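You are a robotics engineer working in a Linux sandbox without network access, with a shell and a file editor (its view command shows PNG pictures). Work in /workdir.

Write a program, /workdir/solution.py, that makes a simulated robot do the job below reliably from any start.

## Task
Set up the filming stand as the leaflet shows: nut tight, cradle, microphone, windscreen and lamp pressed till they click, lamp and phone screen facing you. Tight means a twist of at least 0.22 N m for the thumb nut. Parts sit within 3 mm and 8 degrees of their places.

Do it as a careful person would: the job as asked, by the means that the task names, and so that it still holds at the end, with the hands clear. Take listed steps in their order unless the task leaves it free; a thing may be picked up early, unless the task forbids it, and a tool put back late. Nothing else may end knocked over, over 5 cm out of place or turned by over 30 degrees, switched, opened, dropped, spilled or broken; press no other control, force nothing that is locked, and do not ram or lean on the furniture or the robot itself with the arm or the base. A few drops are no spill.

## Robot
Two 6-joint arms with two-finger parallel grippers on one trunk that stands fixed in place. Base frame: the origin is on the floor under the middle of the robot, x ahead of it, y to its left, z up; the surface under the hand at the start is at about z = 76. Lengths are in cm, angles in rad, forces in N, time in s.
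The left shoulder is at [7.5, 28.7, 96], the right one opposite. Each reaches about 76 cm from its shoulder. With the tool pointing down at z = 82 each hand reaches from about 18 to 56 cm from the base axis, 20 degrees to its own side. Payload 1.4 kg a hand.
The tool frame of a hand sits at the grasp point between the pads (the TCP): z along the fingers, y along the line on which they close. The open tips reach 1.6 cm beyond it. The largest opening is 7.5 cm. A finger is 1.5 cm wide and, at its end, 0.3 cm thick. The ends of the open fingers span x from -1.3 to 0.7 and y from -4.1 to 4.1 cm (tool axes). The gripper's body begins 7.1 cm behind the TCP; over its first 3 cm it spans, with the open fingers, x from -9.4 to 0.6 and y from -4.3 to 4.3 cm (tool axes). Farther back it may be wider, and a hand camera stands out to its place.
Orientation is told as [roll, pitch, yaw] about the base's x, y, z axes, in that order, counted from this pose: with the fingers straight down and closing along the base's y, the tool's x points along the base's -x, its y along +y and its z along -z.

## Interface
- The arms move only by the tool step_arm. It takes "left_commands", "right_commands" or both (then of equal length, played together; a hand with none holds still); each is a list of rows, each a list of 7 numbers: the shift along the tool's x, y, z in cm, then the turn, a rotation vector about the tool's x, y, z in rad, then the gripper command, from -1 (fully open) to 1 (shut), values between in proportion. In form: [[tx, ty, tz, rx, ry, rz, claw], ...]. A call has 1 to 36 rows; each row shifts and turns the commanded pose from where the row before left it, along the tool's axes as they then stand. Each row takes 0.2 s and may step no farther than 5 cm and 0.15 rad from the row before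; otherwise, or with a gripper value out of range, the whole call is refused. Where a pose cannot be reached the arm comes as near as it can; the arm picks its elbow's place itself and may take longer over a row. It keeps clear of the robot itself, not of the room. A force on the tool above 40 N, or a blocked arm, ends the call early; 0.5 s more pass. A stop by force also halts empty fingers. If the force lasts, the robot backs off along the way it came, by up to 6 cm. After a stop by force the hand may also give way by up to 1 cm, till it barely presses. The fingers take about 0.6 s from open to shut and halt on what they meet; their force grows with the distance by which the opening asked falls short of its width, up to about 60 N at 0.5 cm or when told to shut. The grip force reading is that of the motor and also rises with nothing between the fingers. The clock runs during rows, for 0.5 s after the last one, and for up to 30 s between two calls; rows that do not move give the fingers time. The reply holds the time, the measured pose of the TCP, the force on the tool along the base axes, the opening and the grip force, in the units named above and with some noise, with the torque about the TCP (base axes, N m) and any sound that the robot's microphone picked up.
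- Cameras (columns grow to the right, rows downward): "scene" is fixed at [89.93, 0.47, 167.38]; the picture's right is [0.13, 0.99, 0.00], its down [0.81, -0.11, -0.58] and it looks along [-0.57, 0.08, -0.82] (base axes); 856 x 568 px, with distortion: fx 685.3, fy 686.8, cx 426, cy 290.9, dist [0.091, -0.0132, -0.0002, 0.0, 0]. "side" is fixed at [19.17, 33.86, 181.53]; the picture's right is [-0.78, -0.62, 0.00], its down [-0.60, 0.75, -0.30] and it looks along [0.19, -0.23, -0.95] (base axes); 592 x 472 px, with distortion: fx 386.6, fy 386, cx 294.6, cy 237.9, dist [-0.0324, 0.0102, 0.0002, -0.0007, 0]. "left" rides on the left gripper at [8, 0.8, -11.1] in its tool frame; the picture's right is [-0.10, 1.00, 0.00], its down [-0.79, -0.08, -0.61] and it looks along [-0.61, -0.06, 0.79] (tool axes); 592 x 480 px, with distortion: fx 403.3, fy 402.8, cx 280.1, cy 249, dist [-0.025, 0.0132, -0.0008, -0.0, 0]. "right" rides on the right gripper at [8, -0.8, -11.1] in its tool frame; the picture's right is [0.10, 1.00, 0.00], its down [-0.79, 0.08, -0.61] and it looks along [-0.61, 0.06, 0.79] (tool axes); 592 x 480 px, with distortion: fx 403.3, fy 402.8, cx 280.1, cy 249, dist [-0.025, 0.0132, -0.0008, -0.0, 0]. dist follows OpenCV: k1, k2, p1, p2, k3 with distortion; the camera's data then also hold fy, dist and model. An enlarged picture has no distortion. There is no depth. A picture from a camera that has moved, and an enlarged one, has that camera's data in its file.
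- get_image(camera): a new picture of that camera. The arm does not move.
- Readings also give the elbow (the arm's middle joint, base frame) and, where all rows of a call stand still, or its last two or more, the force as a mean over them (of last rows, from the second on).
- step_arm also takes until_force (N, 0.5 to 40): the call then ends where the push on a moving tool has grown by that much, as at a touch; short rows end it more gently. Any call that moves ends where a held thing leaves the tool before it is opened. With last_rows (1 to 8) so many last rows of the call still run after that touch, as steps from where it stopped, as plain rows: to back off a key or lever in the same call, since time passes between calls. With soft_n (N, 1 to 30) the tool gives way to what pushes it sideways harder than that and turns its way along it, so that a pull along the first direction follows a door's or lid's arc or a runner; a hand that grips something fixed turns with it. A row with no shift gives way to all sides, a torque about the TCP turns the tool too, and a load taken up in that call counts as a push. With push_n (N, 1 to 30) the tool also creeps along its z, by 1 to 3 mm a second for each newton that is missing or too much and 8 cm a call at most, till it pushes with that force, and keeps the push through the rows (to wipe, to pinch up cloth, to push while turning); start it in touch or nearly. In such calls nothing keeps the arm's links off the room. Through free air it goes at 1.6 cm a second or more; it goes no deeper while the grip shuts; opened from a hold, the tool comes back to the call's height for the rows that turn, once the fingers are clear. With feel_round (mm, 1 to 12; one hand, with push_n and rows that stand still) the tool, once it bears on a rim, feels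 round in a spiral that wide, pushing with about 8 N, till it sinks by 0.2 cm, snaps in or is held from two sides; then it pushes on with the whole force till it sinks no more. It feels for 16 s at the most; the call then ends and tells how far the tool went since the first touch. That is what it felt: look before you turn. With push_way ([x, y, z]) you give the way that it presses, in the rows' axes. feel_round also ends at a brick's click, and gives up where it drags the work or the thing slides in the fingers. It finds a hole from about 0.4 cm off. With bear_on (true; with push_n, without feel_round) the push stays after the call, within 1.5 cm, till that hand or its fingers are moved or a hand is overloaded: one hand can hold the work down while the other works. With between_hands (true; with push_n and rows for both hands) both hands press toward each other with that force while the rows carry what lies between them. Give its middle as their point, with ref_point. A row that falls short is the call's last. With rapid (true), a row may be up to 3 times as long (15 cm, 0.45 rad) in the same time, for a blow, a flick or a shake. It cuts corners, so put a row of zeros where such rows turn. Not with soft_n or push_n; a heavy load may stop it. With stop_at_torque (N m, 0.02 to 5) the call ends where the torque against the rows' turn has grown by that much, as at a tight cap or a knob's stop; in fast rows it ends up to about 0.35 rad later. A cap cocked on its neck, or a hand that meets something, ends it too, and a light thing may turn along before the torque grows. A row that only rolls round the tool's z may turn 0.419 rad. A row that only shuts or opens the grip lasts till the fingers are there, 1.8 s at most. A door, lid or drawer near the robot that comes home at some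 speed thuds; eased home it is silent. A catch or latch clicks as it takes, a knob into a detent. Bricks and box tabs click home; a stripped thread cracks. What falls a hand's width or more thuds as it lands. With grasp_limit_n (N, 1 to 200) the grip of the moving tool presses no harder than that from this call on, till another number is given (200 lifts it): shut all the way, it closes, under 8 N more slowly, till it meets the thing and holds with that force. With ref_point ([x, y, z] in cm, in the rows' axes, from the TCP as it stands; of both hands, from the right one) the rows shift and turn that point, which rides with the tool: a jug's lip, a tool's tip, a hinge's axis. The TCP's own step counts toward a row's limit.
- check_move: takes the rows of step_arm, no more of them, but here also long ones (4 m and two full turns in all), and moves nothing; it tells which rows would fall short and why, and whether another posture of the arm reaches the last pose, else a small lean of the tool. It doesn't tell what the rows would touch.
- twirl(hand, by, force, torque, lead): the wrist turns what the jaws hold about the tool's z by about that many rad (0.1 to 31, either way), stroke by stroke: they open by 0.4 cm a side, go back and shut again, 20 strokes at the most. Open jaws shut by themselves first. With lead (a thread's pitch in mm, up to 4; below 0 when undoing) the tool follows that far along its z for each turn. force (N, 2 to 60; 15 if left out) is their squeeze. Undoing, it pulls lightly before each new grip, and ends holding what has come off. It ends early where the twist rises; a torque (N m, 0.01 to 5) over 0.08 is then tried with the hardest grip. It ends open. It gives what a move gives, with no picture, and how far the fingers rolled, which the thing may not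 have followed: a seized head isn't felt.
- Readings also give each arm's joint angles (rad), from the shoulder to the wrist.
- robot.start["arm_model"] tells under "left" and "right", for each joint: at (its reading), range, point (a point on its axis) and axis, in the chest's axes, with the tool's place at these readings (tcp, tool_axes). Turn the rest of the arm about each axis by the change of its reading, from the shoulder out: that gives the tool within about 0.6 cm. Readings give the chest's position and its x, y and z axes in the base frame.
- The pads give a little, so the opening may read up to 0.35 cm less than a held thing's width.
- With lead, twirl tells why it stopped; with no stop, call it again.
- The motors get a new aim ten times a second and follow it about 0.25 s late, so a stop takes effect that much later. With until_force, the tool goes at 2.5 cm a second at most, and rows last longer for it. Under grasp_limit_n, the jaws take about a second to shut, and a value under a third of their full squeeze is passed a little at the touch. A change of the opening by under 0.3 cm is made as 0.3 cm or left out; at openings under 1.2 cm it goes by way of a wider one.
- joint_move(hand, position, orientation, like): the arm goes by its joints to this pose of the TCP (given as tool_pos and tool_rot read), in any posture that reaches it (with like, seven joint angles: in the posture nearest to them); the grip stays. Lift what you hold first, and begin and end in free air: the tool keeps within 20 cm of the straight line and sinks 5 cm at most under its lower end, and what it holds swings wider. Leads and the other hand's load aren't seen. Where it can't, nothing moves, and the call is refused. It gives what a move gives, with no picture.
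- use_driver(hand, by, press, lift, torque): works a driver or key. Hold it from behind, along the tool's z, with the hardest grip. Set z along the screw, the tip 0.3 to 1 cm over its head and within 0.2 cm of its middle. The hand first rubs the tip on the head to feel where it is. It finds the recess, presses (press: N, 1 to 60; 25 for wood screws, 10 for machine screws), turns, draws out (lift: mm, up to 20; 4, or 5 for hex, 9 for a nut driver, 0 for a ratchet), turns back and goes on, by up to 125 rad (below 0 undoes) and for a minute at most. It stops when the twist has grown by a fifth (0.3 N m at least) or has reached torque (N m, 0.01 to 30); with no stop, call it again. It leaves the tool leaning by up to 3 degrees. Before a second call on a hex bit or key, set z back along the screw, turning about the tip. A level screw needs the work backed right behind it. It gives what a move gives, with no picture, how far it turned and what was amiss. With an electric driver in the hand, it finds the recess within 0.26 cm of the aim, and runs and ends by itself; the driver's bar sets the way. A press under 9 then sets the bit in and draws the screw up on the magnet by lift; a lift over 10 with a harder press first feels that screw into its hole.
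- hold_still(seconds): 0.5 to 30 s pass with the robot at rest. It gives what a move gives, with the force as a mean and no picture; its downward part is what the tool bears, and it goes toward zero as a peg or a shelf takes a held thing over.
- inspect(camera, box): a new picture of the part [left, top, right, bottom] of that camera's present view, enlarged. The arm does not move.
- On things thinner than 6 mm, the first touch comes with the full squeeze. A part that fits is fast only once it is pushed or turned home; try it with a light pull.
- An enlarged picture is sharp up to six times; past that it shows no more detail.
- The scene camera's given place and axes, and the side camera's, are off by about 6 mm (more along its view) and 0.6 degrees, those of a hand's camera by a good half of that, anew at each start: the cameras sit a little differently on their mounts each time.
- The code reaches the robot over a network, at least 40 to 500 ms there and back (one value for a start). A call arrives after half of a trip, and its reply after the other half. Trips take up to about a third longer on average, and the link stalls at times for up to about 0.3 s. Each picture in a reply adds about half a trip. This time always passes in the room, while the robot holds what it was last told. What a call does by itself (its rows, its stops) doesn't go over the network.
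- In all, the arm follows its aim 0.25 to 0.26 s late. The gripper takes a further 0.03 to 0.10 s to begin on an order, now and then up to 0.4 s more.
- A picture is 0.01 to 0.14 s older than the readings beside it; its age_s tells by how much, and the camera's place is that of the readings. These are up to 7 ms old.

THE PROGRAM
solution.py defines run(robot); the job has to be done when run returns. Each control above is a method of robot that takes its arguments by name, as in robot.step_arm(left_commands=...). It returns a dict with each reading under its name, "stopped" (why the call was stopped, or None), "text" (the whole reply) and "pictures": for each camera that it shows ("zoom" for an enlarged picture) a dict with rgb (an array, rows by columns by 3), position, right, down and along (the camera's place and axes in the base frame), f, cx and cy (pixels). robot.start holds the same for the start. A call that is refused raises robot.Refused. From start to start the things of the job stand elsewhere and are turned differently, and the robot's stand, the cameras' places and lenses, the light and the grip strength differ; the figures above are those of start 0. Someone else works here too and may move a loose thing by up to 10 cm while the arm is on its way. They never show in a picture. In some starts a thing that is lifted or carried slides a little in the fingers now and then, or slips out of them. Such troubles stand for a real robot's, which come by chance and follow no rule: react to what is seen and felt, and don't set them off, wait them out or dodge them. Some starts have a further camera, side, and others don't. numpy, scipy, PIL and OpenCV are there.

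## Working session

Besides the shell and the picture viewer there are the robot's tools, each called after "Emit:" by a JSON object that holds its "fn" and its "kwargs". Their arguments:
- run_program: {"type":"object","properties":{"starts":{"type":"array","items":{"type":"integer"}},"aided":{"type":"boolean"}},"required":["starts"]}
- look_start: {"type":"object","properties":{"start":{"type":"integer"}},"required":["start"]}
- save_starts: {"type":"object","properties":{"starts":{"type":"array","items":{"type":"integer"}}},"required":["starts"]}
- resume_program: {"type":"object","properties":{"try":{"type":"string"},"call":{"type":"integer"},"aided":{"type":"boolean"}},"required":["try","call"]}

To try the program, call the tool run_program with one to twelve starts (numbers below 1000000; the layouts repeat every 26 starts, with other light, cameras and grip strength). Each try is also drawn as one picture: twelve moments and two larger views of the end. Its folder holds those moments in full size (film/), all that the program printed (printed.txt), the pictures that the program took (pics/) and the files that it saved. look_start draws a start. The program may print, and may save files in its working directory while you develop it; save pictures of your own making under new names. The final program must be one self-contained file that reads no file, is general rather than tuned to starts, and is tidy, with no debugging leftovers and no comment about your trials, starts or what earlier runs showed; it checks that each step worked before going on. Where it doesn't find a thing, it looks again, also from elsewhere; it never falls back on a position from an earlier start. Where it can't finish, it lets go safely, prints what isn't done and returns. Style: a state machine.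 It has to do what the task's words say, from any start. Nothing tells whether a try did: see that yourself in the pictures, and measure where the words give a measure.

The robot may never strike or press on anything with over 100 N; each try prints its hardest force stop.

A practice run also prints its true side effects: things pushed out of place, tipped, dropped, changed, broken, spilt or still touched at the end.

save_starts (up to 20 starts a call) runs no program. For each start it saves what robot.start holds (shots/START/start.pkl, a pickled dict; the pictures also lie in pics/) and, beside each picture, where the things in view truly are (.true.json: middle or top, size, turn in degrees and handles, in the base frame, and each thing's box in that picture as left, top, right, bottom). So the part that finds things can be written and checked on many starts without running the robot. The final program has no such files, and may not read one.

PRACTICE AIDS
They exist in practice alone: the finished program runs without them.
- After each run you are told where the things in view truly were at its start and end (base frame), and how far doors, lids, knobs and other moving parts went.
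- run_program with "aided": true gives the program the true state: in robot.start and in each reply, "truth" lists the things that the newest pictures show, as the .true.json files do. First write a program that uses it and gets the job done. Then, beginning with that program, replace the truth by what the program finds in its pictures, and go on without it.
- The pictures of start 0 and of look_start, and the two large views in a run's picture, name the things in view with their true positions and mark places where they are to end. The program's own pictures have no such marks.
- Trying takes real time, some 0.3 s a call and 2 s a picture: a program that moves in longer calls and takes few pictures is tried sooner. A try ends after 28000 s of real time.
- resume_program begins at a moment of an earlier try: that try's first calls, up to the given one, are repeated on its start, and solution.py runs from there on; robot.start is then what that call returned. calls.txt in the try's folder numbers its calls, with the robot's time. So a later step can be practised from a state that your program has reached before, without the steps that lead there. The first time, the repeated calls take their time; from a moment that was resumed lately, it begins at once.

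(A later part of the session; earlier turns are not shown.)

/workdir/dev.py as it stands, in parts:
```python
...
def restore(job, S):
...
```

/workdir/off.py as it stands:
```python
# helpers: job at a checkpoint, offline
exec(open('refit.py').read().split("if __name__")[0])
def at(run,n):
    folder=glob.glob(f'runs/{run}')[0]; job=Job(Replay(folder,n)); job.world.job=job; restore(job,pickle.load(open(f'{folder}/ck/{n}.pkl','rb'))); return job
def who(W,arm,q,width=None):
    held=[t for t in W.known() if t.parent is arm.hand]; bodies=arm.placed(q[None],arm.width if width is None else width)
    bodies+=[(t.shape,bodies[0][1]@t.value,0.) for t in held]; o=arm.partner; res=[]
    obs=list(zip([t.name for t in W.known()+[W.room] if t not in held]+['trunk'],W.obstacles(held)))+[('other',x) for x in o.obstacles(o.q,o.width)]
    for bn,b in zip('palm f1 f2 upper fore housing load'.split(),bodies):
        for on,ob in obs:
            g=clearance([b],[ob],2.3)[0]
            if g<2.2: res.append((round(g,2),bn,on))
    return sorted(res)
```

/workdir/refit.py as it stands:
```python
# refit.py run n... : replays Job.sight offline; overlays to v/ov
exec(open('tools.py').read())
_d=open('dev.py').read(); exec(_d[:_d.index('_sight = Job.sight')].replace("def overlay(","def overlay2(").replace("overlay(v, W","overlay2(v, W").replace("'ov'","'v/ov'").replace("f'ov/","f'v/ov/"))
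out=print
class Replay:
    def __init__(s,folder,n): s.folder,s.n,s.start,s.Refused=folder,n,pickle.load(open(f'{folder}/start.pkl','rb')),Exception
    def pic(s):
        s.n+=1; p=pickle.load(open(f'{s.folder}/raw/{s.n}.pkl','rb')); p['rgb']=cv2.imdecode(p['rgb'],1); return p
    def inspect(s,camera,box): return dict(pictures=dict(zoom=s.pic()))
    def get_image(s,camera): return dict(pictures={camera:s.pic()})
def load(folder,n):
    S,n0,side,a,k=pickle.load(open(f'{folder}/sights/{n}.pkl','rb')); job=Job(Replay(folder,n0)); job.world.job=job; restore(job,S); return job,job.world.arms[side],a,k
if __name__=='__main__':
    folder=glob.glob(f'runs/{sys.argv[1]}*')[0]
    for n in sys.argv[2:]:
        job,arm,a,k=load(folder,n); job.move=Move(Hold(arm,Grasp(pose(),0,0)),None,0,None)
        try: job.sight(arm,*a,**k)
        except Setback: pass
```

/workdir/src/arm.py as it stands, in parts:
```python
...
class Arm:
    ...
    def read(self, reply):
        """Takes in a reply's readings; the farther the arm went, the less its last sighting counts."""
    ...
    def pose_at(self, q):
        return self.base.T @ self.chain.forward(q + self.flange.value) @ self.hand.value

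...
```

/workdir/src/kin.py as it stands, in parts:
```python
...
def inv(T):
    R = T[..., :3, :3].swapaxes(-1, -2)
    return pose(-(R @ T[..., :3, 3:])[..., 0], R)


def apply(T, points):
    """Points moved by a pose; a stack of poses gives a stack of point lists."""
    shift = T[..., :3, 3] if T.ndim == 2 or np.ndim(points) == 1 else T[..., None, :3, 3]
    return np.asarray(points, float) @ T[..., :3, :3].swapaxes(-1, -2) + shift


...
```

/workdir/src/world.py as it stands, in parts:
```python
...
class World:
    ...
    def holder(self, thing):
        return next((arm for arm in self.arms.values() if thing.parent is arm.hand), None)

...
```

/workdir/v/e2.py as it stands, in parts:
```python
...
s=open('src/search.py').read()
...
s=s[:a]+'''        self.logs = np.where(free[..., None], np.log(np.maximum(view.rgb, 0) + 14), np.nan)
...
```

View /workdir/v/m.png

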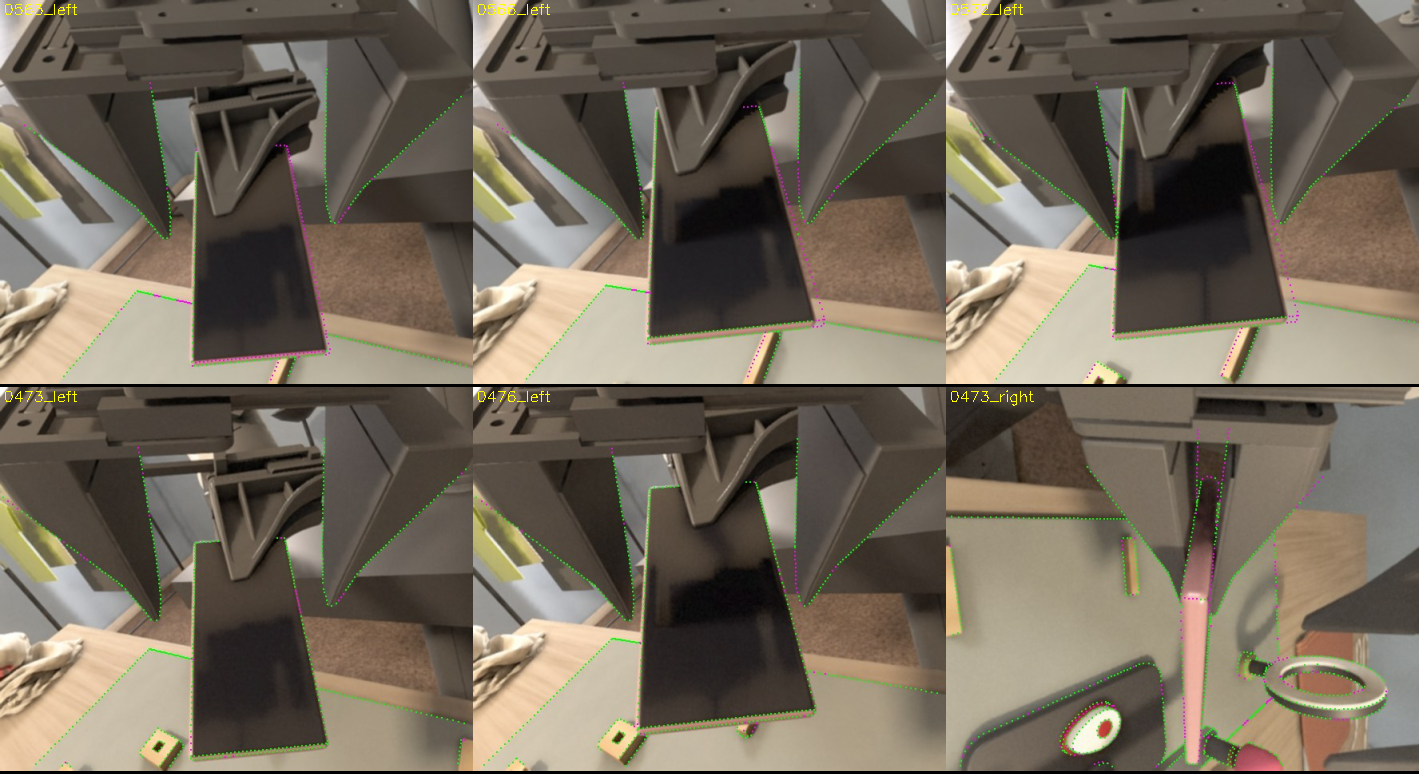

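```bash
cd /workdir; sed -n 135,191p runs/062_start183/log.txt | cut -c1-150
```

```text
    229 push rows 2 F [-2.5  1.1  0.1] M [-0.08  0.18  0.06] w 3.38 off [ 0.1 -0.1  0.3]
    230 push rows 2 F [-4.8  1.9  0.1] M [-0.07  0.03  0.05] w 3.38 off [ 0.1 -0.1  0.3]
    231 push rows 1 F [ 0.3 -1.1  0.5] M [ 0.04 -0.06 -0.01] w 3.38 off [ 0.1 -0.1  0.3]
  234 grip left 0.0 9 -> 3.43 7.7
    235 push rows 23 F [-3.2  1.7  0. ] M [0.08 0.01 0.03] w 3.1 off [ 0.1 -0.1  0.3]
  239 see nut 0.68 [left:0.83 scene:0.78] toseat [ 0.1 -0.  -0.2]mm [0.2 0.4 0.3] sd [0.21 0.21 0.27]
  242 settle True in 3 err [ 0.1 -0.2  0.1] 0.5deg margin 0.81
  243 grip left 0.0 45 -> 3.36 42.7
    244 push rows 2 F [-0.6  0.5  0.5] M [-0.07 -0.01  0.18] w 3.34 off [ 0.1 -0.  -0.2]
    245 push rows 2 F [ 2.9 -1.7 -1.2] M [ 0.   -0.07  0.15] w 3.34 off [ 0.1 -0.  -0.2]
    246 push rows 2 F [-3.1  1.6  0.5] M [-0.02 -0.14  0.4 ] w 3.31 off [ 0.1 -0.  -0.2]
    247 push rows 2 F [-0.4 -0.4 -0.8] M [0.04 0.03 0.47] w 3.31 off [ 0.1 -0.  -0.2]
    248 push rows 1 F [-1.3 -1.  -3.2] M [ 0.1  -0.15  0.19] w 3.31 off [ 0.1 -0.  -0.2]
== 248 nut release clock 559 real 836 cpu 61 mem 411
  252 see nut 0.61 [left:0.73 scene:0.77] toseat [ 0.  -0.  -0.1]mm [-0.   0.3  0.5] sd [0.27 0.29 0.3 ]
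== 252 nut square clock 564 real 844 cpu 62 mem 411
  257 skew -4.09 ['left', 'right', 'scene', 'side']
  260 skew -3.98 ['right']
  261 settle True in 1 err [0.6 0.2 1. ] 0.5deg margin 0.59
  262 skew -4.03 ['right']
  264 settle False in 2 err [-2.2  0.4 -1.2] 0.3deg margin 0.63
  265 grip right 0.0 15 -> 3.0 12.7
    266 push rows 2 F [-4.2 -1.1 -1.9] M [-0.09  0.14 -0.23] w 3.0 off [ 0.  -0.  -0.1]
  267 skew -1.46 ['right']
    268 push rows 2 F [-3.9 -1.4  0.7] M [-0.05  0.13 -0.08] w 3.0 off [ 0.1 -0.  -0.1]
  269 skew -0.79 ['right']
    270 push rows 2 F [1.1 0.1 1.1] M [-0.07  0.19 -0.11] w 3.0 off [ 0.1 -0.1 -0.1]
  271 skew -0.56 ['right']
    272 push rows 2 F [-1.6 -1.1 -0.3] M [-0.04  0.19 -0.1 ] w 3.0 off [ 0.1 -0.  -0.2]
  273 skew -0.39 ['right']
    274 push rows 2 F [-6.7 -1.6  0. ] M [-0.05  0.19 -0.11] w 3.0 off [ 0.1 -0.  -0.2]
  275 skew -0.17 ['right']
    276 push rows 2 F [-3.8 -0.8  0.8] M [-0.01  0.19 -0.02] w 3.0 off [ 0.1 -0.  -0.2]
  277 skew +0.07 ['right']
    278 push rows 2 F [-1.5 -0.5  3.1] M [0.01 0.17 0.09] w 3.0 off [ 0.2 -0.  -0.2]
  279 skew +0.29 ['right']
    280 push rows 2 F [-2.5 -0.3  2.9] M [0.02 0.21 0.1 ] w 3.0 off [ 0.2 -0.  -0.2]
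  281 skew +0.49 ['right']
    282 push rows 1 F [3.2 1.7 2.9] M [-0.05  0.04 -0.03] w 3.0 off [ 0.2 -0.  -0.1]
== 284 nut tighten clock 616 real 944 cpu 70 mem 411
  289 see nut 0.63 [left:0.78 scene:0.78] toseat [ 0.1 -0.  -0.1]mm [ 0.3  0.4 -0.8] sd [0.28 0.3  0.25]
  291 settle False in 2 err [-2.8  1.5 -2.5] 0.6deg margin 0.84
  292 see nut 0.75 [left:0.81] toseat [-0.   0.  -0.2]mm [ 0.2  0.3 -0.8] sd [0.31 0.29 0.25]
  293 settle True in 1 err [-1.  -0.2 -0.9] 0.2deg margin 0.81
  294 see nut 0.74 [left:0.82] toseat [-0.1  0.  -0.2]mm [ 0.1  0.3 -1.1] sd [0.33 0.29 0.25]
  294 settle True in 0 err [-0.9  0.3 -1. ] 0.4deg margin 0.81
  294 settle True in 0 err [-0.8  0.4 -1. ] 0.8deg margin 0.81
  295 grip left 0.0 45 -> 3.31 44.7
    296 push rows 2 F [-1.6  1.9  1.8] M [-0.04 -0.01  0.25] w 3.34 off [-0.1  0.  -0.2]
    297 push rows 2 F [-3.8  1.9 -0.2] M [-0.12 -0.05  0.3 ] w 3.31 off [-0.1  0.  -0.2]
    298 push rows 2 F [ 1.5 -0.3  0. ] M [-0.06  0.13  0.34] w 3.31 off [-0.1  0.  -0.2]
    299 push rows 2 F [ 0.1  0.4 -1.1] M [-0.03 -0.02  0.41] w 3.31 off [-0.1  0.  -0.2]
    300 push rows 2 F [-0.2  0.4 -1.8] M [-0.06 -0.01  0.48] w 3.31 off [-0.1  0.  -0.2]
    301 push rows 1 F [-0.9  0.6 -2. ] M [-0.15  0.04  0.  ] w 3.31 off [-0.1  0.  -0.2]
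== 301 nut release clock 650 real 988 cpu 72 mem 411
  305 see nut 0.61 [left:0.74 scene:0.76] toseat [ 0.1 -0.  -0.1]mm [0.  0.4 0.5] sd [0.27 0.29 0.29]
== 305 nut square clock 654 real 995 cpu 74 mem 411
```

```bash
cd /workdir && sed -n 366,378p runs/062_start183/calls.txt | cut -c1-400; cat > t47.py <<'E'
exec(open('off.py').read())
import re
def lagsof(folder):
    f=open(f'{folder}/lags.pkl','rb'); R={}
    while True:
        try: r=pickle.load(f); R[r['n']]=r
        except EOFError: return R
for folder in sorted(sum((glob.glob(f'runs/{p}*') for p in sys.argv[1:]),[])):
    run=os.path.basename(folder); L=open(f'{folder}/log.txt').read().split('\n'); R=lagsof(folder); job=None; line=run[:3]+run[9:]
    st=[(int(m[1]),m[2],m[3],i) for i,l in enumerate(L) if (m:=re.match(r'== (\d+) (\S+) (\w+)',l))]
    k=[j for j,s in enumerate(st) if s[1:3]==('cradle','release')][-1]
    g=[l for l in L[:st[k][3]] if l.startswith('  route')][-1]
    job=at(run,st[k][0]); W=job.world; arm=W.holder(W.things['cradle'])
    e=lambda: 10*(apply(inv(W.things['foot'].T)@W.things['bar'].T,[0,-13.47,1])[0]-2.8)
    e0=e(); T0=arm.hand.T; r=R[min(n for n in R if n>st[k][0])]
    T1=arm.pose_at(r['before']); T2=arm.pose_at(r['q'])
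    line+=f' {g.split()[1][:4]} yaxis {T0[:3,1].round(1)} z {T0[:3,2].round(1)} open {(10*(T1-T0)[:3,3]).round(1)} back {(T2-T0)[:3,3].round(1)}'
    k2=[j for j,s in enumerate(st) if s[1:3]==('microphone','press')][0]
    restore(job,pickle.load(open(f'{folder}/ck/{st[k2][0]}.pkl','rb')))
    print(line,f' bar {e0:+.1f} d {e()-e0:+.1f}')
E
python3 t47.py 055 056 058 062
```

```text
366 789.0 s get_image
367 790.1 s inspect
368 790.7 s inspect
369 793.5 s step_arm
370 795.0 s step_arm
371 796.6 s step_arm
372 798.8 s step_arm
373 800.0 s step_arm
374 802.0 s step_arm
375 802.3 s get_image
376 803.1 s inspect
377 812.9 s step_arm
378 814.2 s step_arm
055112 L3.2 yaxis [0. 0. 1.] z [ 0.9  0.3 -0. ] open [-0.5  0.6 -0.9] back [-0.7 -0.2 -0.3]  bar +0.1 d +0.5
055115 L3.2 yaxis [0. 0. 1.] z [ 1. -0. -0.] open [-0.1 -0.1 -0.1] back [-5.   0.2  1.8]  bar -5.5 d +0.2
055121 L3.2 yaxis [-0.  0.  1.] z [ 1. -0.  0.] open [-0.1 -0.3 -0.7] back [-5.1 -0.   1.9]  bar +0.8 d +0.0
055122 L1.6 yaxis [ 1. -0. -0.] z [-0.  -0.8 -0.7] open [-0.1 -0.2  0.1] back [0.2 4.7 5.9]  bar +0.5 d +0.4
055123 R1.6 yaxis [-1.  0.  0.] z [-0.   0.5 -0.9] open [ 0.1 -0.1  0.1] back [ 0.1 -3.9  7.1]  bar +1.3 d -0.2
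055125 L3.2 yaxis [0. 0. 1.] z [ 1.  0. -0.] open [0.4 0.1 0.2] back [-5.  -0.2  1.7]  bar -0.8 d +0.7
055126 L3.2 yaxis [0.1 0.  1. ] z [ 1.  -0.2 -0.1] open [-0.   0.1 -0. ] back [-4.9  1.3  2.1]  bar +0.3 d +0.1
055129 R1.6 yaxis [-1.  0.  0.] z [ 0.   0.3 -0.9] open [-0.   0.   0.1] back [-0.  -2.1  7.6]  bar +0.4 d -0.3
055135 L1.6 yaxis [1. 0. 0.] z [ 0.  -0.5 -0.9] open [0.4 0.4 0. ] back [0.3 3.7 8. ]  bar +0.3 d +0.1
055140 R3.2 yaxis [0. 0. 1.] z [ 0.9  0.5 -0. ] open [-0.  0.  0.] back [-2.6 -1.4  3.3]  bar -0.1 d +0.9
056141 L3.2 yaxis [ 0. -0.  1.] z [ 1. -0. -0.] open [ 0.2  0.4 -1.8] back [-5.1  0.   0.9]  bar +1.1 d -0.0
056142 L3.2 yaxis [-0.  0.  1.] z [1. 0. 0.] open [ 0.4  0.3 -0. ] back [-3.  -0.   3.4]  bar +1.1 d +0.9
056143 L3.2 yaxis [ 0. -0.  1.] z [ 1.  0. -0.] open [ 2.2  2.3 -0.3] back [-2.7  0.   3.4]  bar +0.6 d -0.7
056144 L3.2 yaxis [-0. -0.  1.] z [ 1.  -0.2 -0. ] open [-0.9  0.4 -3.6] back [-5.1  0.9  1.9]  bar -0.9 d +0.1
056145 L3.2 yaxis [ 0. -0.  1.] z [ 1.  -0.2 -0. ] open [ 0.3 -0.  -0.1] back [-4.8  0.8  2.3]  bar +1.2 d +0.2
056146 L3.2 yaxis [ 0. -0.  1.] z [ 1. -0. -0.] open [ 0.2 -0.1 -1.2] back [-5.1  0.   1.7]  bar -0.2 d -1.0
056147 L3.2 yaxis [-0.  0.  1.] z [1. 0. 0.] open [-1.1  1.  -3.2] back [-5.1  0.   1.3]  bar +0.2 d -0.3
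056148 L1.6 yaxis [ 1. -0. -0.] z [-0.  -0.7 -0.7] open [ 1.5 -0.5  0.8] back [-0.   4.4  6. ]  bar +0.6 d -0.5
056149 R1.6 yaxis [ 1.   0.1 -0. ] z [-0.   0.5 -0.9] open [-0.1  0.1  0. ] back [ 0.2 -2.3  3.8]  bar +1.2 d +0.5
056150 L3.2 yaxis [0. 0. 1.] z [ 1. -0. -0.] open [-0.5 -0.4 -0.2] back [-3.1  0.   3.4]  bar +0.6 d +0.0
058152 L3.2 yaxis [ 0.1 -0.   1. ] z [ 1.  -0.2 -0.1] open [-0.5  0.9 -3.8] back [-5.1  1.2  1.6]  bar +0.1 d +0.2
058153 L3.2 yaxis [ 0. -0.  1.] z [ 1.  -0.2 -0. ] open [ 0.7 -0.4  4.8] back [-4.9  0.7  2.4]  bar +0.9 d -0.6
058158 L3.2 yaxis [-0. -0.  1.] z [ 1. -0.  0.] open [ 0.9  1.9 -0.1] back [-2.9  0.4  2.8]  bar +0.3 d -2.0
058161 L1.6 yaxis [ 1. -0. -0.] z [-0.  -0.5 -0.9] open [ 0.5 -0.7  0.4] back [0.1 3.2 7.3]  bar +0.1 d +0.5
058162 L3.2 yaxis [ 0. -0.  1.] z [ 1.  -0.2 -0. ] open [-0.   0.3 -3.7] back [-3.1  0.6  2.3]  bar +0.0 d +0.3
058163 L3.2 yaxis [0. 0. 1.] z [ 1.  0. -0.] open [ 0.  -0.  -0.1] back [-5.  -0.2  1.8]  bar +0.5 d +0.0
058164 L3.2 yaxis [-0. -0.  1.] z [1.  0.3 0. ] open [ 0.8  0.9 -0.3] back [-2.9 -0.8  2.7]  bar +0.7 d -0.7
058165 L3.2 yaxis [0. 0. 1.] z [ 1.   0.1 -0. ] open [ 0.1 -0.2 -0. ] back [-4.9 -0.5  1.5]  bar +0.2 d +1.1
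062175 R1.6 yaxis [-1. -0.  0.] z [-0.   0.5 -0.9] open [1.6 0.  1.6] back [ 0.1 -2.4  6.1]  bar +0.8 d +0.5
062176 L3.2 yaxis [0. 0. 1.] z [ 1. -0. -0.] open [-0.   0.  -0.1] back [-3.   0.1  3.1]  bar -1.1 d +0.1
062177 L3.2 yaxis [0. 0. 1.] z [ 1.  0. -0.] open [ 0.2  0.1 -0. ] back [-5.  -0.1  1.9]  bar -0.8 d +0.0
062178 L3.2 yaxis [-0.  0.  1.] z [ 1.  -0.2  0. ] open [-0.3 -0.6 -0.9] back [-5.   1.   1.2]  bar +1.0 d +0.1
062179 L3.2 yaxis [ 0.1 -0.   1. ] z [ 1.  -0.2 -0.1] open [-0.4  0.4 -3.6] back [-3.1  0.8  2.3]  bar -0.0 d -0.5
062180 L1.6 yaxis [ 1. -0.  0.] z [-0.  -0.7 -0.7] open [ 1.  -0.2  0.3] back [0.1 4.5 6.6]  bar -0.9 d +0.7
062181 R1.6 yaxis [-1.  0.  0.] z [-0.   0.2 -1. ] open [0.2 0.4 1. ] back [ 0.1 -1.1  8.4]  bar -0.2 d +0.1
062182 L3.2 yaxis [0. 0. 1.] z [ 1.  0. -0.] open [-0.3  1.2 -0.3] back [-5.  -0.1  1.9]  bar +0.2 d +0.2
062183 L3.2 yaxis [ 0. -0.  1.] z [ 1. -0. -0.] open [ 0.4  2.3 -3.1] back [-5.   0.3  1.2]  bar -0.7 d -1.9
062184 L3.2 yaxis [ 0. -0.  1.] z [ 1. -0. -0.] open [ 0.2 -0.6  1.1] back [-2.9 -0.1  3.2]  bar +1.1 d +0.2
```

```bash
cd /workdir && awk '/== .* bar plan/{exit} {print}' runs/062_start182/log.txt | grep -v "settle\|push rows" | cut -c1-200
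```

```text
== 0 remote survey clock 0 real 0 cpu 1 mem 93
  find win 0.74 [33.6 38.4 78.9] up[-0. -0.  1.] nut 0.69 [ 56.1 -10.1  77.6] up[-0. -0.  1.] rem 0.58 [ 51.  -29.3  77.5] up[-0.  0.  1.] cra 0.71 [47.9 -7.7 77.7] up[-1.  0. -0.] mic 0.63 [43.6 27.4
== 6 remote plan clock 16 real 51 cpu 12 mem 368
  route R3.3[0.  1.2 2.3] [ 49.9 -29.9  79.2] h27 l34 > [ 39.  -19.6  79.2] h-30 l34 _ L3.3[0.  1.4 2.2] [ 38.9 -19.5  79.1] h-30 l44 > [45.4 11.2 80.5] h-90 l44 cost 6.4
== 6 remote pick clock 16 real 66 cpu 16 mem 368
  10 see remote 0.77 TURNED v5 [right:0.73 side:0.60] togrip [74.9 17.7 64.3]mm [-147.1  -31.7   98.1]
  !! SETBACK it lies the other way round
== 10 remote recover clock 34 real 80 cpu 18 mem 368
== 10 remote plan clock 34 real 80 cpu 18 mem 368
  route cost 1000.3
  route cost 1000.3
  route cost 1000.3
== 10 remote make_room clock 34 real 96 cpu 24 mem 368
  !! SETBACK no hold can take it
== 10 remote recover clock 34 real 96 cpu 24 mem 368
== 10 remote plan clock 34 real 96 cpu 24 mem 368
== 10 remote search clock 34 real 96 cpu 24 mem 368
  closer remote [(0.65, [51.0, -30.0, 77.0]), (0.52, [51.0, -30.0, 78.0]), (0.41, [51.0, -30.0, 77.0]), (0.37, [51.0, -30.0, 78.0])] -> 0.80
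  find rem 0.80 [ 51.2 -29.5  77.4] up[ 0. -0.  1.]
== 21 remote plan clock 58 real 138 cpu 36 mem 492
  route R3.3[0.  0.8 2.4] [ 50.4 -29.6  79.2] h6 l12 > [ 31.8 -19.5  79.1] h-60 l12 _ L3.3[0.  1.4 2.2] [ 31.5 -19.   79. ] h-60 l44 > [45.5 11.2 80.4] h-90 l44 cost 6.2
== 21 remote pick clock 58 real 141 cpu 38 mem 492
  26 see remote 0.83 v12 [right:0.62 scene:0.64] togrip [ -7.5  -0.4 -68.6]mm [-0.2 -1.1  0.1]
  29 see remote 0.81 v22 [right:0.62] togrip [  1.3  -1.7 -15.7]mm [-0.   0.1 -0. ]
  31 see remote 0.82 v34 [right:0.62] togrip [-1.2 -0.2  0.4]mm [-0.  -0.  -0.1]
  32 grip right 0.0 20 -> 3.21 16.0
  35 see remote 0.66 v50 [right:0.57 scene:0.68] inhand 
== 35 remote plan clock 103 real 180 cpu 44 mem 492
  route R3.3[0.  0.6 2.3] [ 50.4 -29.5  81.5] h4 l11 > [ 31.8 -23.7  79.1] h-59 l13 _ L3.3[0.  1.4 2.2] [ 31.5 -23.   78.9] h-60 l44 > [45.5 11.2 80.4] h-90 l44 cost 5.8
== 35 remote set_down clock 103 real 180 cpu 45 mem 492
  37 see remote 0.66 v62 [right:0.60] inhand [0.  0.1 0.1]mm [-0.4 -0.1 -0.3]
   >> 40 stopped in row 3 (right hand): the held thing left the tool; the commanded pose is now the measured one
  !! SETBACK stopped in row 3 (right hand): the held thing left the tool; the commanded pose is now the measured one
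== 42 remote recover clock 122 real 208 cpu 47 mem 492
  43 grip right 0.0 20 -> 0.0 1.2
== 45 remote plan clock 127 real 213 cpu 47 mem 492
== 45 remote search clock 127 real 213 cpu 47 mem 492
  closer remote [(0.83, [32.0, -24.0, 77.0]), (0.52, [32.0, -24.0, 78.0]), (0.44, [32.0, -24.0, 78.0]), (0.42, [32.0, -24.0, 78.0])] -> 0.44
  find rem 0.44 [ 32.  -24.3  76.9] up[-0. -0.  1.]
== 56 remote plan clock 139 real 245 cpu 58 mem 492
  route cost 1000.3
  route L3.3[0.  1.4 2.2] [ 31.3 -23.1  78.5] h-59 l44 > [45.5 11.1 80.4] h-91 l44 cost 2.6
== 56 remote pick clock 139 real 252 cpu 64 mem 492
  61 see remote 0.67 v15 [left:0.65 right:0.49] togrip [ -9.6   5.  -65.5]mm [-1.7  1.3  0. ]
  63 see remote 0.19 v13 [left:0.56] togrip [ -1.1  -1.6 -21.6]mm [0.1 0.2 0.3]
  65 see remote 0.63 v30 [left:0.60 right:0.47] togrip [ -0.4  -1.9 -21.8]mm [-0.2  0.3  0.4]
  68 see remote 0.24 v28 [left:0.63] togrip [-3.1 -0.2  0.8]mm [-0.1 -0.9 -0. ]
  70 see remote 0.45 v25 [left:0.64 right:0.47] togrip [-3.  -0.3  0.5]mm [-0.1 -0.8  0.1]
  74 grip left 0.0 20 -> 3.23 16.3
  77 see remote 0.52 v24 [left:0.64 right:0.32] inhand 
== 77 remote plan clock 195 real 310 cpu 76 mem 492
  route L3.3[0.  1.5 2.1] [ 31.  -22.8  80.3] h-61 l43 > [45.5 11.2 80.2] h-92 l45 cost 1.4
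== 77 remote seat clock 195 real 310 cpu 76 mem 492
  83 see remote 0.65 v41 [left:0.72 right:0.64] inhand [-0.2  1.1  6.2]mm [ 0.1 -0.5 -0.7] toseat [ 0.9 -3.  44.1]mm [ 0.2  0.  -0.7] sd [0.35 0.75 0.27]
  89 see remote 0.76 v60 [left:0.71 right:0.59 side:0.61] inhand [ 0.3 -0.1 -0.2]mm [-0.  -0.   0.3] toseat [1.2 0.9 8.5]mm [-0.6 -0.5  0.3] sd [0.21 0.3  0.23]
  98 see remote 0.73 v80 [left:0.72 right:0.58 side:0.62] inhand [ 0.1 -0.2 -0. ]mm [0.1 0.1 0.1] toseat [1.1 1.3 5. ]mm [-0.2 -0.   0.3] sd [0.24 0.31 0.23]
  104 see remote 0.76 v101 [left:0.73 right:0.60 side:0.59] inhand [ 0.   0.  -0.2]mm [-0.1 -0.   0. ] toseat [-0.7 -0.2  6.4]mm [-0.9  0.3  0.4] sd [0.21 0.27 0.22]
  113 see remote 0.73 v123 [left:0.72 right:0.59 side:0.63] inhand [-0.1 -0.2  0.1]mm [ 0.   0.  -0.2] toseat [1.5 1.7 4.8]mm [ 0.2 -0.3  0.1] sd [0.24 0.31 0.23]
  119 see remote 0.76 v143 [left:0.70 right:0.61 side:0.59] inhand [-0.   0.  -0.1]mm [ 0. -0.  0.] toseat [ 3.  -0.3 10.2]mm [-0.4 -0.4  0.1] sd [0.21 0.26 0.21]
  128 see remote 0.74 v163 [left:0.72 right:0.61 side:0.63] inhand [-0. -0.  0.]mm [ 0.2 -0.  -0.1] toseat [1.  1.9 5.4]mm [ 0.3 -0.1  0.1] sd [0.23 0.3  0.23]
  133 see remote 0.74 v163 [left:0.71 right:0.59 side:0.61] inhand [ 0.1 -0.  -0.2]mm [-0.1 -0.   0. ] toseat [0.5 0.1 6.7]mm [-0.4  0.   0. ] sd [0.21 0.26 0.21]
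  140 see remote 0.73 v163 [left:0.73 right:0.59 side:0.61] inhand [-0. -0.  0.]mm [0.2 0.2 0. ] toseat [-1.9  1.4  4.4]mm [0.2 0.8 0.2] sd [0.2  0.27 0.23]
  146 see remote 0.73 v163 [left:0.71 right:0.60 side:0.60] inhand [ 0.   0.1 -0.1]mm [ 0.2 -0.1 -0.2] toseat [1.7 0.1 8.2]mm [-0.4 -0.2 -0.3] sd [0.19 0.25 0.21]
  155 see remote 0.73 v163 [left:0.74 right:0.59 side:0.61] inhand [-0.   0.3  0.1]mm [ 1.4 -0.   0.1] toseat [-2.   1.4  4.4]mm [1.4 0.6 0.5] sd [0.2  0.26 0.23]
  !! SETBACK it does not go into its place
== 155 remote recover clock 344 real 611 cpu 98 mem 492
  156 grip left 0.0 20 -> 3.21 17.7
  159 see remote 0.73 v163 [left:0.74 right:0.57 side:0.60] inhand [-0. -0.  0.]mm [0.1 0.1 0.1] toseat [-2.   1.4  4.4]mm [1.5 0.6 0.6] sd [0.2  0.27 0.22]
== 159 remote plan clock 347 real 621 cpu 99 mem 492
  route L3.3[0.  1.5 1.5] [45.3 11.2 79.9] h-91 l45 > [45.5 11.1 79.5] h-91 l47 cost 4.8
== 159 remote seat clock 347 real 621 cpu 99 mem 492
  167 see remote 0.66 v163 [left:0.73 right:0.62] inhand [-0.4 -0.   0.2]mm [ 0.3 -0.2 -0.7] toseat [-1.7 -0.4 33.4]mm [ 0.3  0.1 -0.1] sd [0.34 0.67 0.26]
  172 see remote 0.76 v163 [left:0.73 right:0.61 side:0.64] inhand [ 0.3  0.1 -0.1]mm [0.1 0.1 0.3] toseat [-0.2  1.3  6.6]mm [ 0.2 -0.1  0.2] sd [0.22 0.3  0.22]
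  181 see remote 0.76 v163 [left:0.72 right:0.62 side:0.62] inhand [-0.1  0.4 -0.2]mm [ 0.7  0.1 -0.4] toseat [0.3 1.3 4.9]mm [ 0.7 -0.1 -0.6] sd [0.23 0.31 0.23]
  187 see remote 0.77 v163 [left:0.73 right:0.60 side:0.62] inhand [ 0.   0.1 -0.1]mm [ 0.1  0.1 -0.1] toseat [0.5 0.2 8.2]mm [ 0.3 -0.1 -0.4] sd [0.21 0.27 0.21]
  196 see remote 0.78 v163 [left:0.74 right:0.60 side:0.64] inhand [0.  0.3 0.2]mm [ 0.1  0.1 -0.1] toseat [1.4 1.2 4.9]mm [-0.1 -0.  -0.2] sd [0.23 0.31 0.23]
  202 see remote 0.77 v163 [left:0.73 right:0.60 side:0.62] inhand [ 0.  -0.  -0.2]mm [-0.  0.  0.] toseat [ 0.5 -0.3  8.2]mm [-0.3  0.1 -0.3] sd [0.2  0.27 0.21]
  210 see remote 0.79 v163 [left:0.73 right:0.63 side:0.62] inhand [ 0.1 -0.   0. ]mm [ 0.  -0.  -0.1] toseat [0.  0.8 5.1]mm [-0.1  0.  -0.1] sd [0.23 0.31 0.22]
== 210 remote release clock 430 real 783 cpu 108 mem 492
  214 see remote 0.92 v163 [left:0.72 side:0.58] toseat [-0.3  0.1  0.7]mm [-0.3 -0.1  2.2] sd [0.25 0.3  0.32]
```

```bash
cd /workdir && cat src/search.py; ls runs/062_start182/ov | sed -n '/004[5-9]/,/0065/p' | tr '\n' ' '
```

```text
# ---------------------------------------------------------------- finding loose and fallen parts

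LOOSE = dict(  # points of a part that show a tone
    windscreen=[(RED, lathe([(1.1, 0.8), (1.1, 2.0), (0.7, 3.2)], 6).reshape(-1, 3))],
    nut=[(RED, at_height(circle(1.2, 12), 1.2))],
    remote=[(RED, at_height(circle(0.3, 4) + [0, 0.71], 1.2)), (LIGHT, at_height(inset(EGG, 0.4), 1.1))],
    cradle=[(DARK, np.mgrid[0:1, -3.4:3.5:1.7, 0.5:2.8:1.1].reshape(3, -1).T)],
    microphone=[(tone, lathe([(radius, z) for z in heights], 6).reshape(-1, 3))
                for tone, radius, heights in ((DARK, 0.5, (0.4, 1.1)), (RED, 0.5, (3.05, 3.3)), (DARK, 0.5, (1.8, 2.4)))])
FALLS = dict(  # the ways in which a part that fell may come to lie, but for turning it over
    remote=[pose()], bar=[pose(), LYING], nut=[pose(), LYING], windscreen=[pose(), LYING], microphone=[LYING],
    cradle=[LYING, turn(Y, 180), turn(X, 90)], phone=[LYING], lamp=[LYING])


def mean_seen(values, unseen=0.0):
    """The mean over views (first axis) and points (last axis), drawn toward a value where little is seen."""
    weight = 0.4 * np.shape(values)[-1]
    return (np.nansum(values, (0, -1)) + unseen * weight) / (np.isfinite(values).sum((0, -1)) + weight)


class Remainder:
    """What a view shows besides the things that are known."""

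    def __init__(self, world, view):
        self.view, self.board, foot = view, world.board, world.things['foot']
        free = view.free_of(world.solids(), (world.board, world.room, foot))
        self.logs = np.where(free[..., None], np.log(np.maximum(view.rgb, 0) + 14), np.nan)
        self.change = self.logs - world.first_views.get(view.camera.name, np.nan)
        if view.camera.name in world.first_views:
            self.change = 1 - 0.3 / (0.3 + length(self.change - np.nanmedian(self.change, (0, 1)))[..., None])
        cells = np.mgrid[-16:16.1:2, -42:42.1:2, 0:1].reshape(3, -1).T
        self.bare = np.where(view.free_of([foot])[..., None], self.logs, np.nan)
        self.backdrop = self.sample(self.bare, cells)
        seen = np.isfinite(self.backdrop[:, 0])
        if seen.sum() >= 12:
            self.backdrop = np.median(self.backdrop[seen][cKDTree(cells[seen]).query(cells, min(45, seen.sum()))[1]], 1)
        for plate in (world.board, foot):
            u, v = Outline(view, plate, (), 2.0).place().uv.round().astype(int).T
            free[v, u] = 0
        self.free = cv2.erode(free, np.ones((5, 5), np.uint8))

    def sample(self, image, points):
        """An image's values at points in the board's frame."""
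        uv = self.view.project(apply(self.board.T, points))[0].round().astype(int)
        inside = ((uv >= 0) & (uv < self.view.size)).all(-1, keepdims=True)
        u, v = np.moveaxis(uv * inside, -1, 0)
        return np.where(inside, image[v, u], np.nan)

    def shade(self, points, tone):
        """How far points show a tone against the bare board."""
        cell = np.clip((points[..., :2] + [17, 43]) // 2, 0, [16, 42]).astype(int) @ [43, 1]
        r, g, b = np.moveaxis(self.sample(self.bare, points) - self.backdrop[cell], -1, 0)
        return np.clip({RED: (r - g - 0.15) / 0.25, DARK: (-g - 0.15) / 0.45 - np.maximum(r - g - 0.2, 0) / 0.2,
                        LIGHT: np.minimum((b - 0.04) / 0.14, (b - r + 0.04) / 0.06)}[tone], 0, 1)

    def edges(self):
        """For each slack and direction, how well the pixels show an edge that no known thing accounts for."""
        view, edges = copy.copy(self.view), {}
        view.maps, view.slopes = {}, [(angle, size * self.free) for angle, size in self.view.slopes]
        for slack in SLACKS:
            maps = np.array([view.response(0, direction)[slack] for direction in range(8)]) / np.float32(255)
            hidden = 1 - cv2.resize(np.float32(self.free), maps.shape[:0:-1], interpolation=cv2.INTER_AREA)
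            edges[slack] = np.maximum(maps - 0.5 * maps.min(0), 0.15 * hidden)
        return edges

    def contours(self, shape, poses, slack):
        """How well those edges bear out a shape's contour at each of these poses."""
        points, tangents, normals = shape.samples
        eyes = apply(inv(poses), self.view.camera.position)
        left, right = (eyes @ normals[:, k].T > (normals[:, k] * points).sum(1) for k in (0, 1))
        n, k = np.nonzero(left != right)
        uv, ahead = (self.view.project(apply(poses[n], p[k, None])[:, 0])[0] for p in (points, points + 0.1 * tangents))
        direction = np.round(-np.arctan2(*(ahead - uv).T) * 8 / math.pi).astype(int) % 8
        maps, (u, v) = self.edges[slack], ((uv + 0.5) / (slack // 2)).astype(int).T
        inside = (u >= 0) & (v >= 0) & (u < maps.shape[2]) & (v < maps.shape[1])
        shown = np.where(inside, maps[direction, v * inside, u * inside], 0.15)
        return np.bincount(n, shown, len(poses)) / (np.bincount(n, None, len(poses)) + 2)


class Search:
    """One search with all cameras. A trail is the poses that a lost part last had, first to last."""

    def __init__(self, world, things, trail=(), hints=()):
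        self.world, self.trail, self.hints = world, np.array(trail), [(0.4, T) for T in (*trail, *hints)]
        world.missing.update(things)
        self.things, self.views = things, world.look(world.lenses)

    def on_board(self, T, points):
        return apply(inv(self.world.board.T) @ T, points)

    def spots(self, thing):
        """Scored poses of a part that lies on the free board as it was laid out, by its tones and what is round it."""
        def mean(points, tone):
            return mean_seen([remainder.shade(points, tone) for remainder in self.remainders])

        rest, marks, places = RESTS[thing.name], LOOSE[thing.name], np.mgrid[-18:18.1:0.6, -43.8:44:0.6, 0:1].reshape(3, -1).T
        taken = np.vstack([self.on_board(other.T, other.shape.cloud) for other in self.world.known()])
        places = places[cKDTree(taken[(taken[:, 2] > 0.3) & (taken[:, 2] < 3.5), :2]).query(places[:, :2])[0] > 1.6]
        rings = at_height(circle(0.4, 4), 1.1), at_height(circle(3.5, 8), 0.3)
        inner, outer = (mean(places[:, None] + ring, marks[0][0]) for ring in rings)
        poses = (pose(places[np.argsort(0.6 * outer - inner)[:500], None]) @ headings(thing, rest) @ rest).reshape(-1, 4, 4)
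        body = apply(rest, thing.shape.cloud)[:, :2]
        rim = body[np.argmax(body @ circle(1, 16).T, 0)] + circle(1.3, 16)
        scores = np.mean([mean(apply(poses, points), tone) for tone, points in marks], 0)
        scores -= 0.6 * mean(apply(poses @ inv(rest), at_height(rim, 0.3)), marks[-1][0])
        middles, chosen = apply(poses, thing.shape.cloud.mean(0)), []
        while len(chosen) < 6 and scores.max() > (0.55 * chosen[0][0] if chosen else 0.1):
            best = scores.argmax()
            chosen.append((scores[best], self.world.board.T @ poses[best]))
            scores[(length(middles - middles[best]) < 2.5) & (angle_between(poses, poses[best]) < 100)] = 0
        return chosen

    def likelihood(self, thing, poses):
        """How well poses of a lost part agree with its trail, the table and what has changed in the fixed views."""
        if not len(self.trail):
            return 1.0
        core = np.vstack([c.mean(0) + share * (c - c.mean(0)) for c in thing.shape.corners for share in (0.3, 0.8)])
        core, middles = self.on_board(poses, core[::len(core) // 30 | 1]), self.on_board(poses, thing.shape.middle)
        changed = mean_seen([remainder.sample(remainder.change, core)[..., 0] for remainder in self.remainders], 0.35)
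        off = cKDTree(np.linspace(*self.on_board(self.trail, thing.shape.middle)[[0, -1], :2])).query(middles[..., :2])[0]
        heights = core[..., 2] + BOARD * (np.abs(core[..., :2]) > [16.5, 42.5]).any(-1)
        borne = (middles[..., 0] > -18.5) & (heights.min(-1) > -0.3)
        return np.minimum(0.45 + 1.5 * changed, 1) * (0.5 + 0.5 * borne) * np.maximum(1 - (off / 50) ** 2, 0.7)

    def tumbles(self, thing, count=12000):
        """Scored poses in which a part may have come to lie, from a random search that narrows step by step."""
        rng, shape, heights = self.world.rng, thing.shape, np.full((240, 160), -BOARD, np.float32)
        cell = lambda points: np.clip((points[..., :2] + [30, 60]) * 2, 0, [159, 239]).astype(np.int32)
        lows = [self.on_board(other.T, corners) for other in self.world.known() for corners in other.shape.corners]
        for corners in sorted((c for c in lows if c[:, 2].max() < 2.5), key=lambda c: c[:, 2].max()):
            cv2.fillConvexPoly(heights, cv2.convexHull(cell(corners)), float(corners[:, 2].max()))
        middles = rng.choice(np.linspace(*apply(self.trail, shape.middle)[[0, -1]]), count)
        middles += rng.normal(0, rng.choice([3, 6, 10, 20], (count, 1)), (count, 3))
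        turns = (turn(Z, rng.uniform(0, 360, count)) @ rng.choice(FALLS[thing.name], count))[:, :3, :3]
        turns = rot(rng.normal(0, rng.choice([0, 0.3], (count, 1)) * (1 - Z))) @ turns
        levers = np.maximum(np.hypot(np.roll(shape.half, 1), np.roll(shape.half, 2)), 2.5)
        for slack in (24, 14, 14, 8, 8, 4):
            poses = pose(middles, turns) @ pose(-shape.middle)
            cloud = self.on_board(poses, shape.cloud[::len(shape.cloud) // 80 | 1])
            poses = raised(poses, (heights.T[tuple(np.moveaxis(cell(cloud), -1, 0))] - cloud[..., 2]).max(1))
            scores = np.mean([remainder.contours(shape, poses, slack) for remainder in self.remainders], 0)
            middles, left, kept = apply(poses, shape.middle), scores * self.likelihood(thing, poses), []
            forms = (turns * np.log(shape.half) @ turns.swapaxes(1, 2)).reshape(-1, 9)
            while len(kept) < 3 * slack and left.max() > 0:
                kept.append(left.argmax())
                apart = length(middles - middles[kept[-1]])
                left *= np.where(apart < 4, 0.97, 1) * ((apart > 2) | (length(forms - forms[kept[-1]]) > 0.55))
            parents = np.repeat(kept, 3000 // len(kept))
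            steps = rng.normal(0, rng.uniform(0, slack / 10, len(parents)) * np.r_[0, np.diff(parents) == 0], (6, len(parents))).T
            middles, turns = middles[parents] + steps[:, :3], turns[parents] @ rot(steps[:, 3:] / levers)
        return list(zip(scores[kept], poses[kept]))

    def ranked(self, thing, views, guesses, *doubts):
        """Scored poses of a missing part after each is fitted to the views, the best first."""
        world, results = self.world, [(0.0, thing.T)]
        for score, T in guesses:
            world.rest(thing, T, *doubts)
            fit = world.fit(views, [thing], 1)
            again = any(length(D[:3, 3] - thing.position) < 1.5 and angle_between(D, thing.T) < 25 for D in world.distrusted[thing])
            results.append((fit.share(thing) * min(1.0, 0.4 + score) * self.likelihood(thing, thing.T) * (1 - 0.2 * again), thing.T))
            fit.drop()
        world.missing.add(thing)
        return sorted(results, key=lambda result: -result[0])

    def first_look(self, thing):
        self.remainders = [Remainder(self.world, view) for view in self.views]
        guesses = (self.spots(thing) if thing.name in LOOSE else []) + (self.tumbles(thing) if len(self.trail) else [])
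        return self.ranked(thing, self.views, self.hints + guesses)

    def look_closer(self, thing, results):
        """Tries the likeliest poses of a part again, also turned, leaning and overturned, on enlarged views of their places."""
        world, middle, found = self.world, pose(thing.shape.middle), [(0.0, thing.T)]
        while results and results[0][0] > 0.1 and len(found) < 4 and max(score for score, _ in found) < min(0.7, 2.2 * results[0][0]):
            points = apply(np.array([T for _, T in results]), thing.shape.cloud.mean(0))
            point, here = points[0], length(points - points[0]) < 4
            poses = [T for (_, T), near in zip(results[1:], here[1:]) if near][:7]
            poses += list(pose(point) @ headings(thing, results[0][1])[::2] @ pose(-point) @ results[0][1])
            results = [result for result, near in zip(results, here) if not near]
            cameras = [name for name, lens in world.lenses.items() if lens.shows(point[None] + Z, world.solids())[0]]
            views = world.look(cameras, point, length(thing.shape.half) + 3)
            flat = self.ranked(thing, views, [(1, T) for T in poses], 1.2, 14.0, 4.0)
            leans = pose(point) @ turn(at_height(circle(1, 6), 0), 22) @ pose(-point) if flat[0][0] < 0.65 else ()
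            score, T = self.ranked(thing, views, [(1, lean @ T) for _, T in flat[:3] for lean in leans], 0.5, 8.0, 6.0)[0]
            alike = (T if score > flat[0][0] + 0.06 else flat[0][1]) @ middle @ thing.shape.look_alikes() @ inv(middle)
            found += [max(self.ranked(thing, views, [(1, T) for T in alike], 0.5, 4.0, 6.0),
                          key=lambda result: result[0] - sum(angle_between(T, result[1]) for T in self.trail) / 6000)]
        return max(found, key=lambda result: result[0])

    def run(self):
        """Finds the parts, the plainest first, so that none is taken for another."""
        world, found = self.world, {thing: self.first_look(thing) for thing in self.things}
        for thing in sorted(self.things, key=lambda thing: -found[thing][0][0]):
            score, T = found[thing][0]
            if any(score < 0.55 or length(T[:3, 3] - other.position) < 5 for other in self.things if other not in world.missing):
                found[thing] = self.first_look(thing)
            if found[thing][0][0] < 0.55 or len(self.trail):
                found[thing] = [self.look_closer(thing, found[thing])]
            (score, T), world.votes[thing] = found[thing][0], 0.0
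            if score > 0.4:
                world.rest(thing, T, 0.3, 4.0, 1.0)
        for view in self.views[len(HANDS):]:
            world.first_views.setdefault(view.camera.name, Remainder(world, view).logs)
        return found
```

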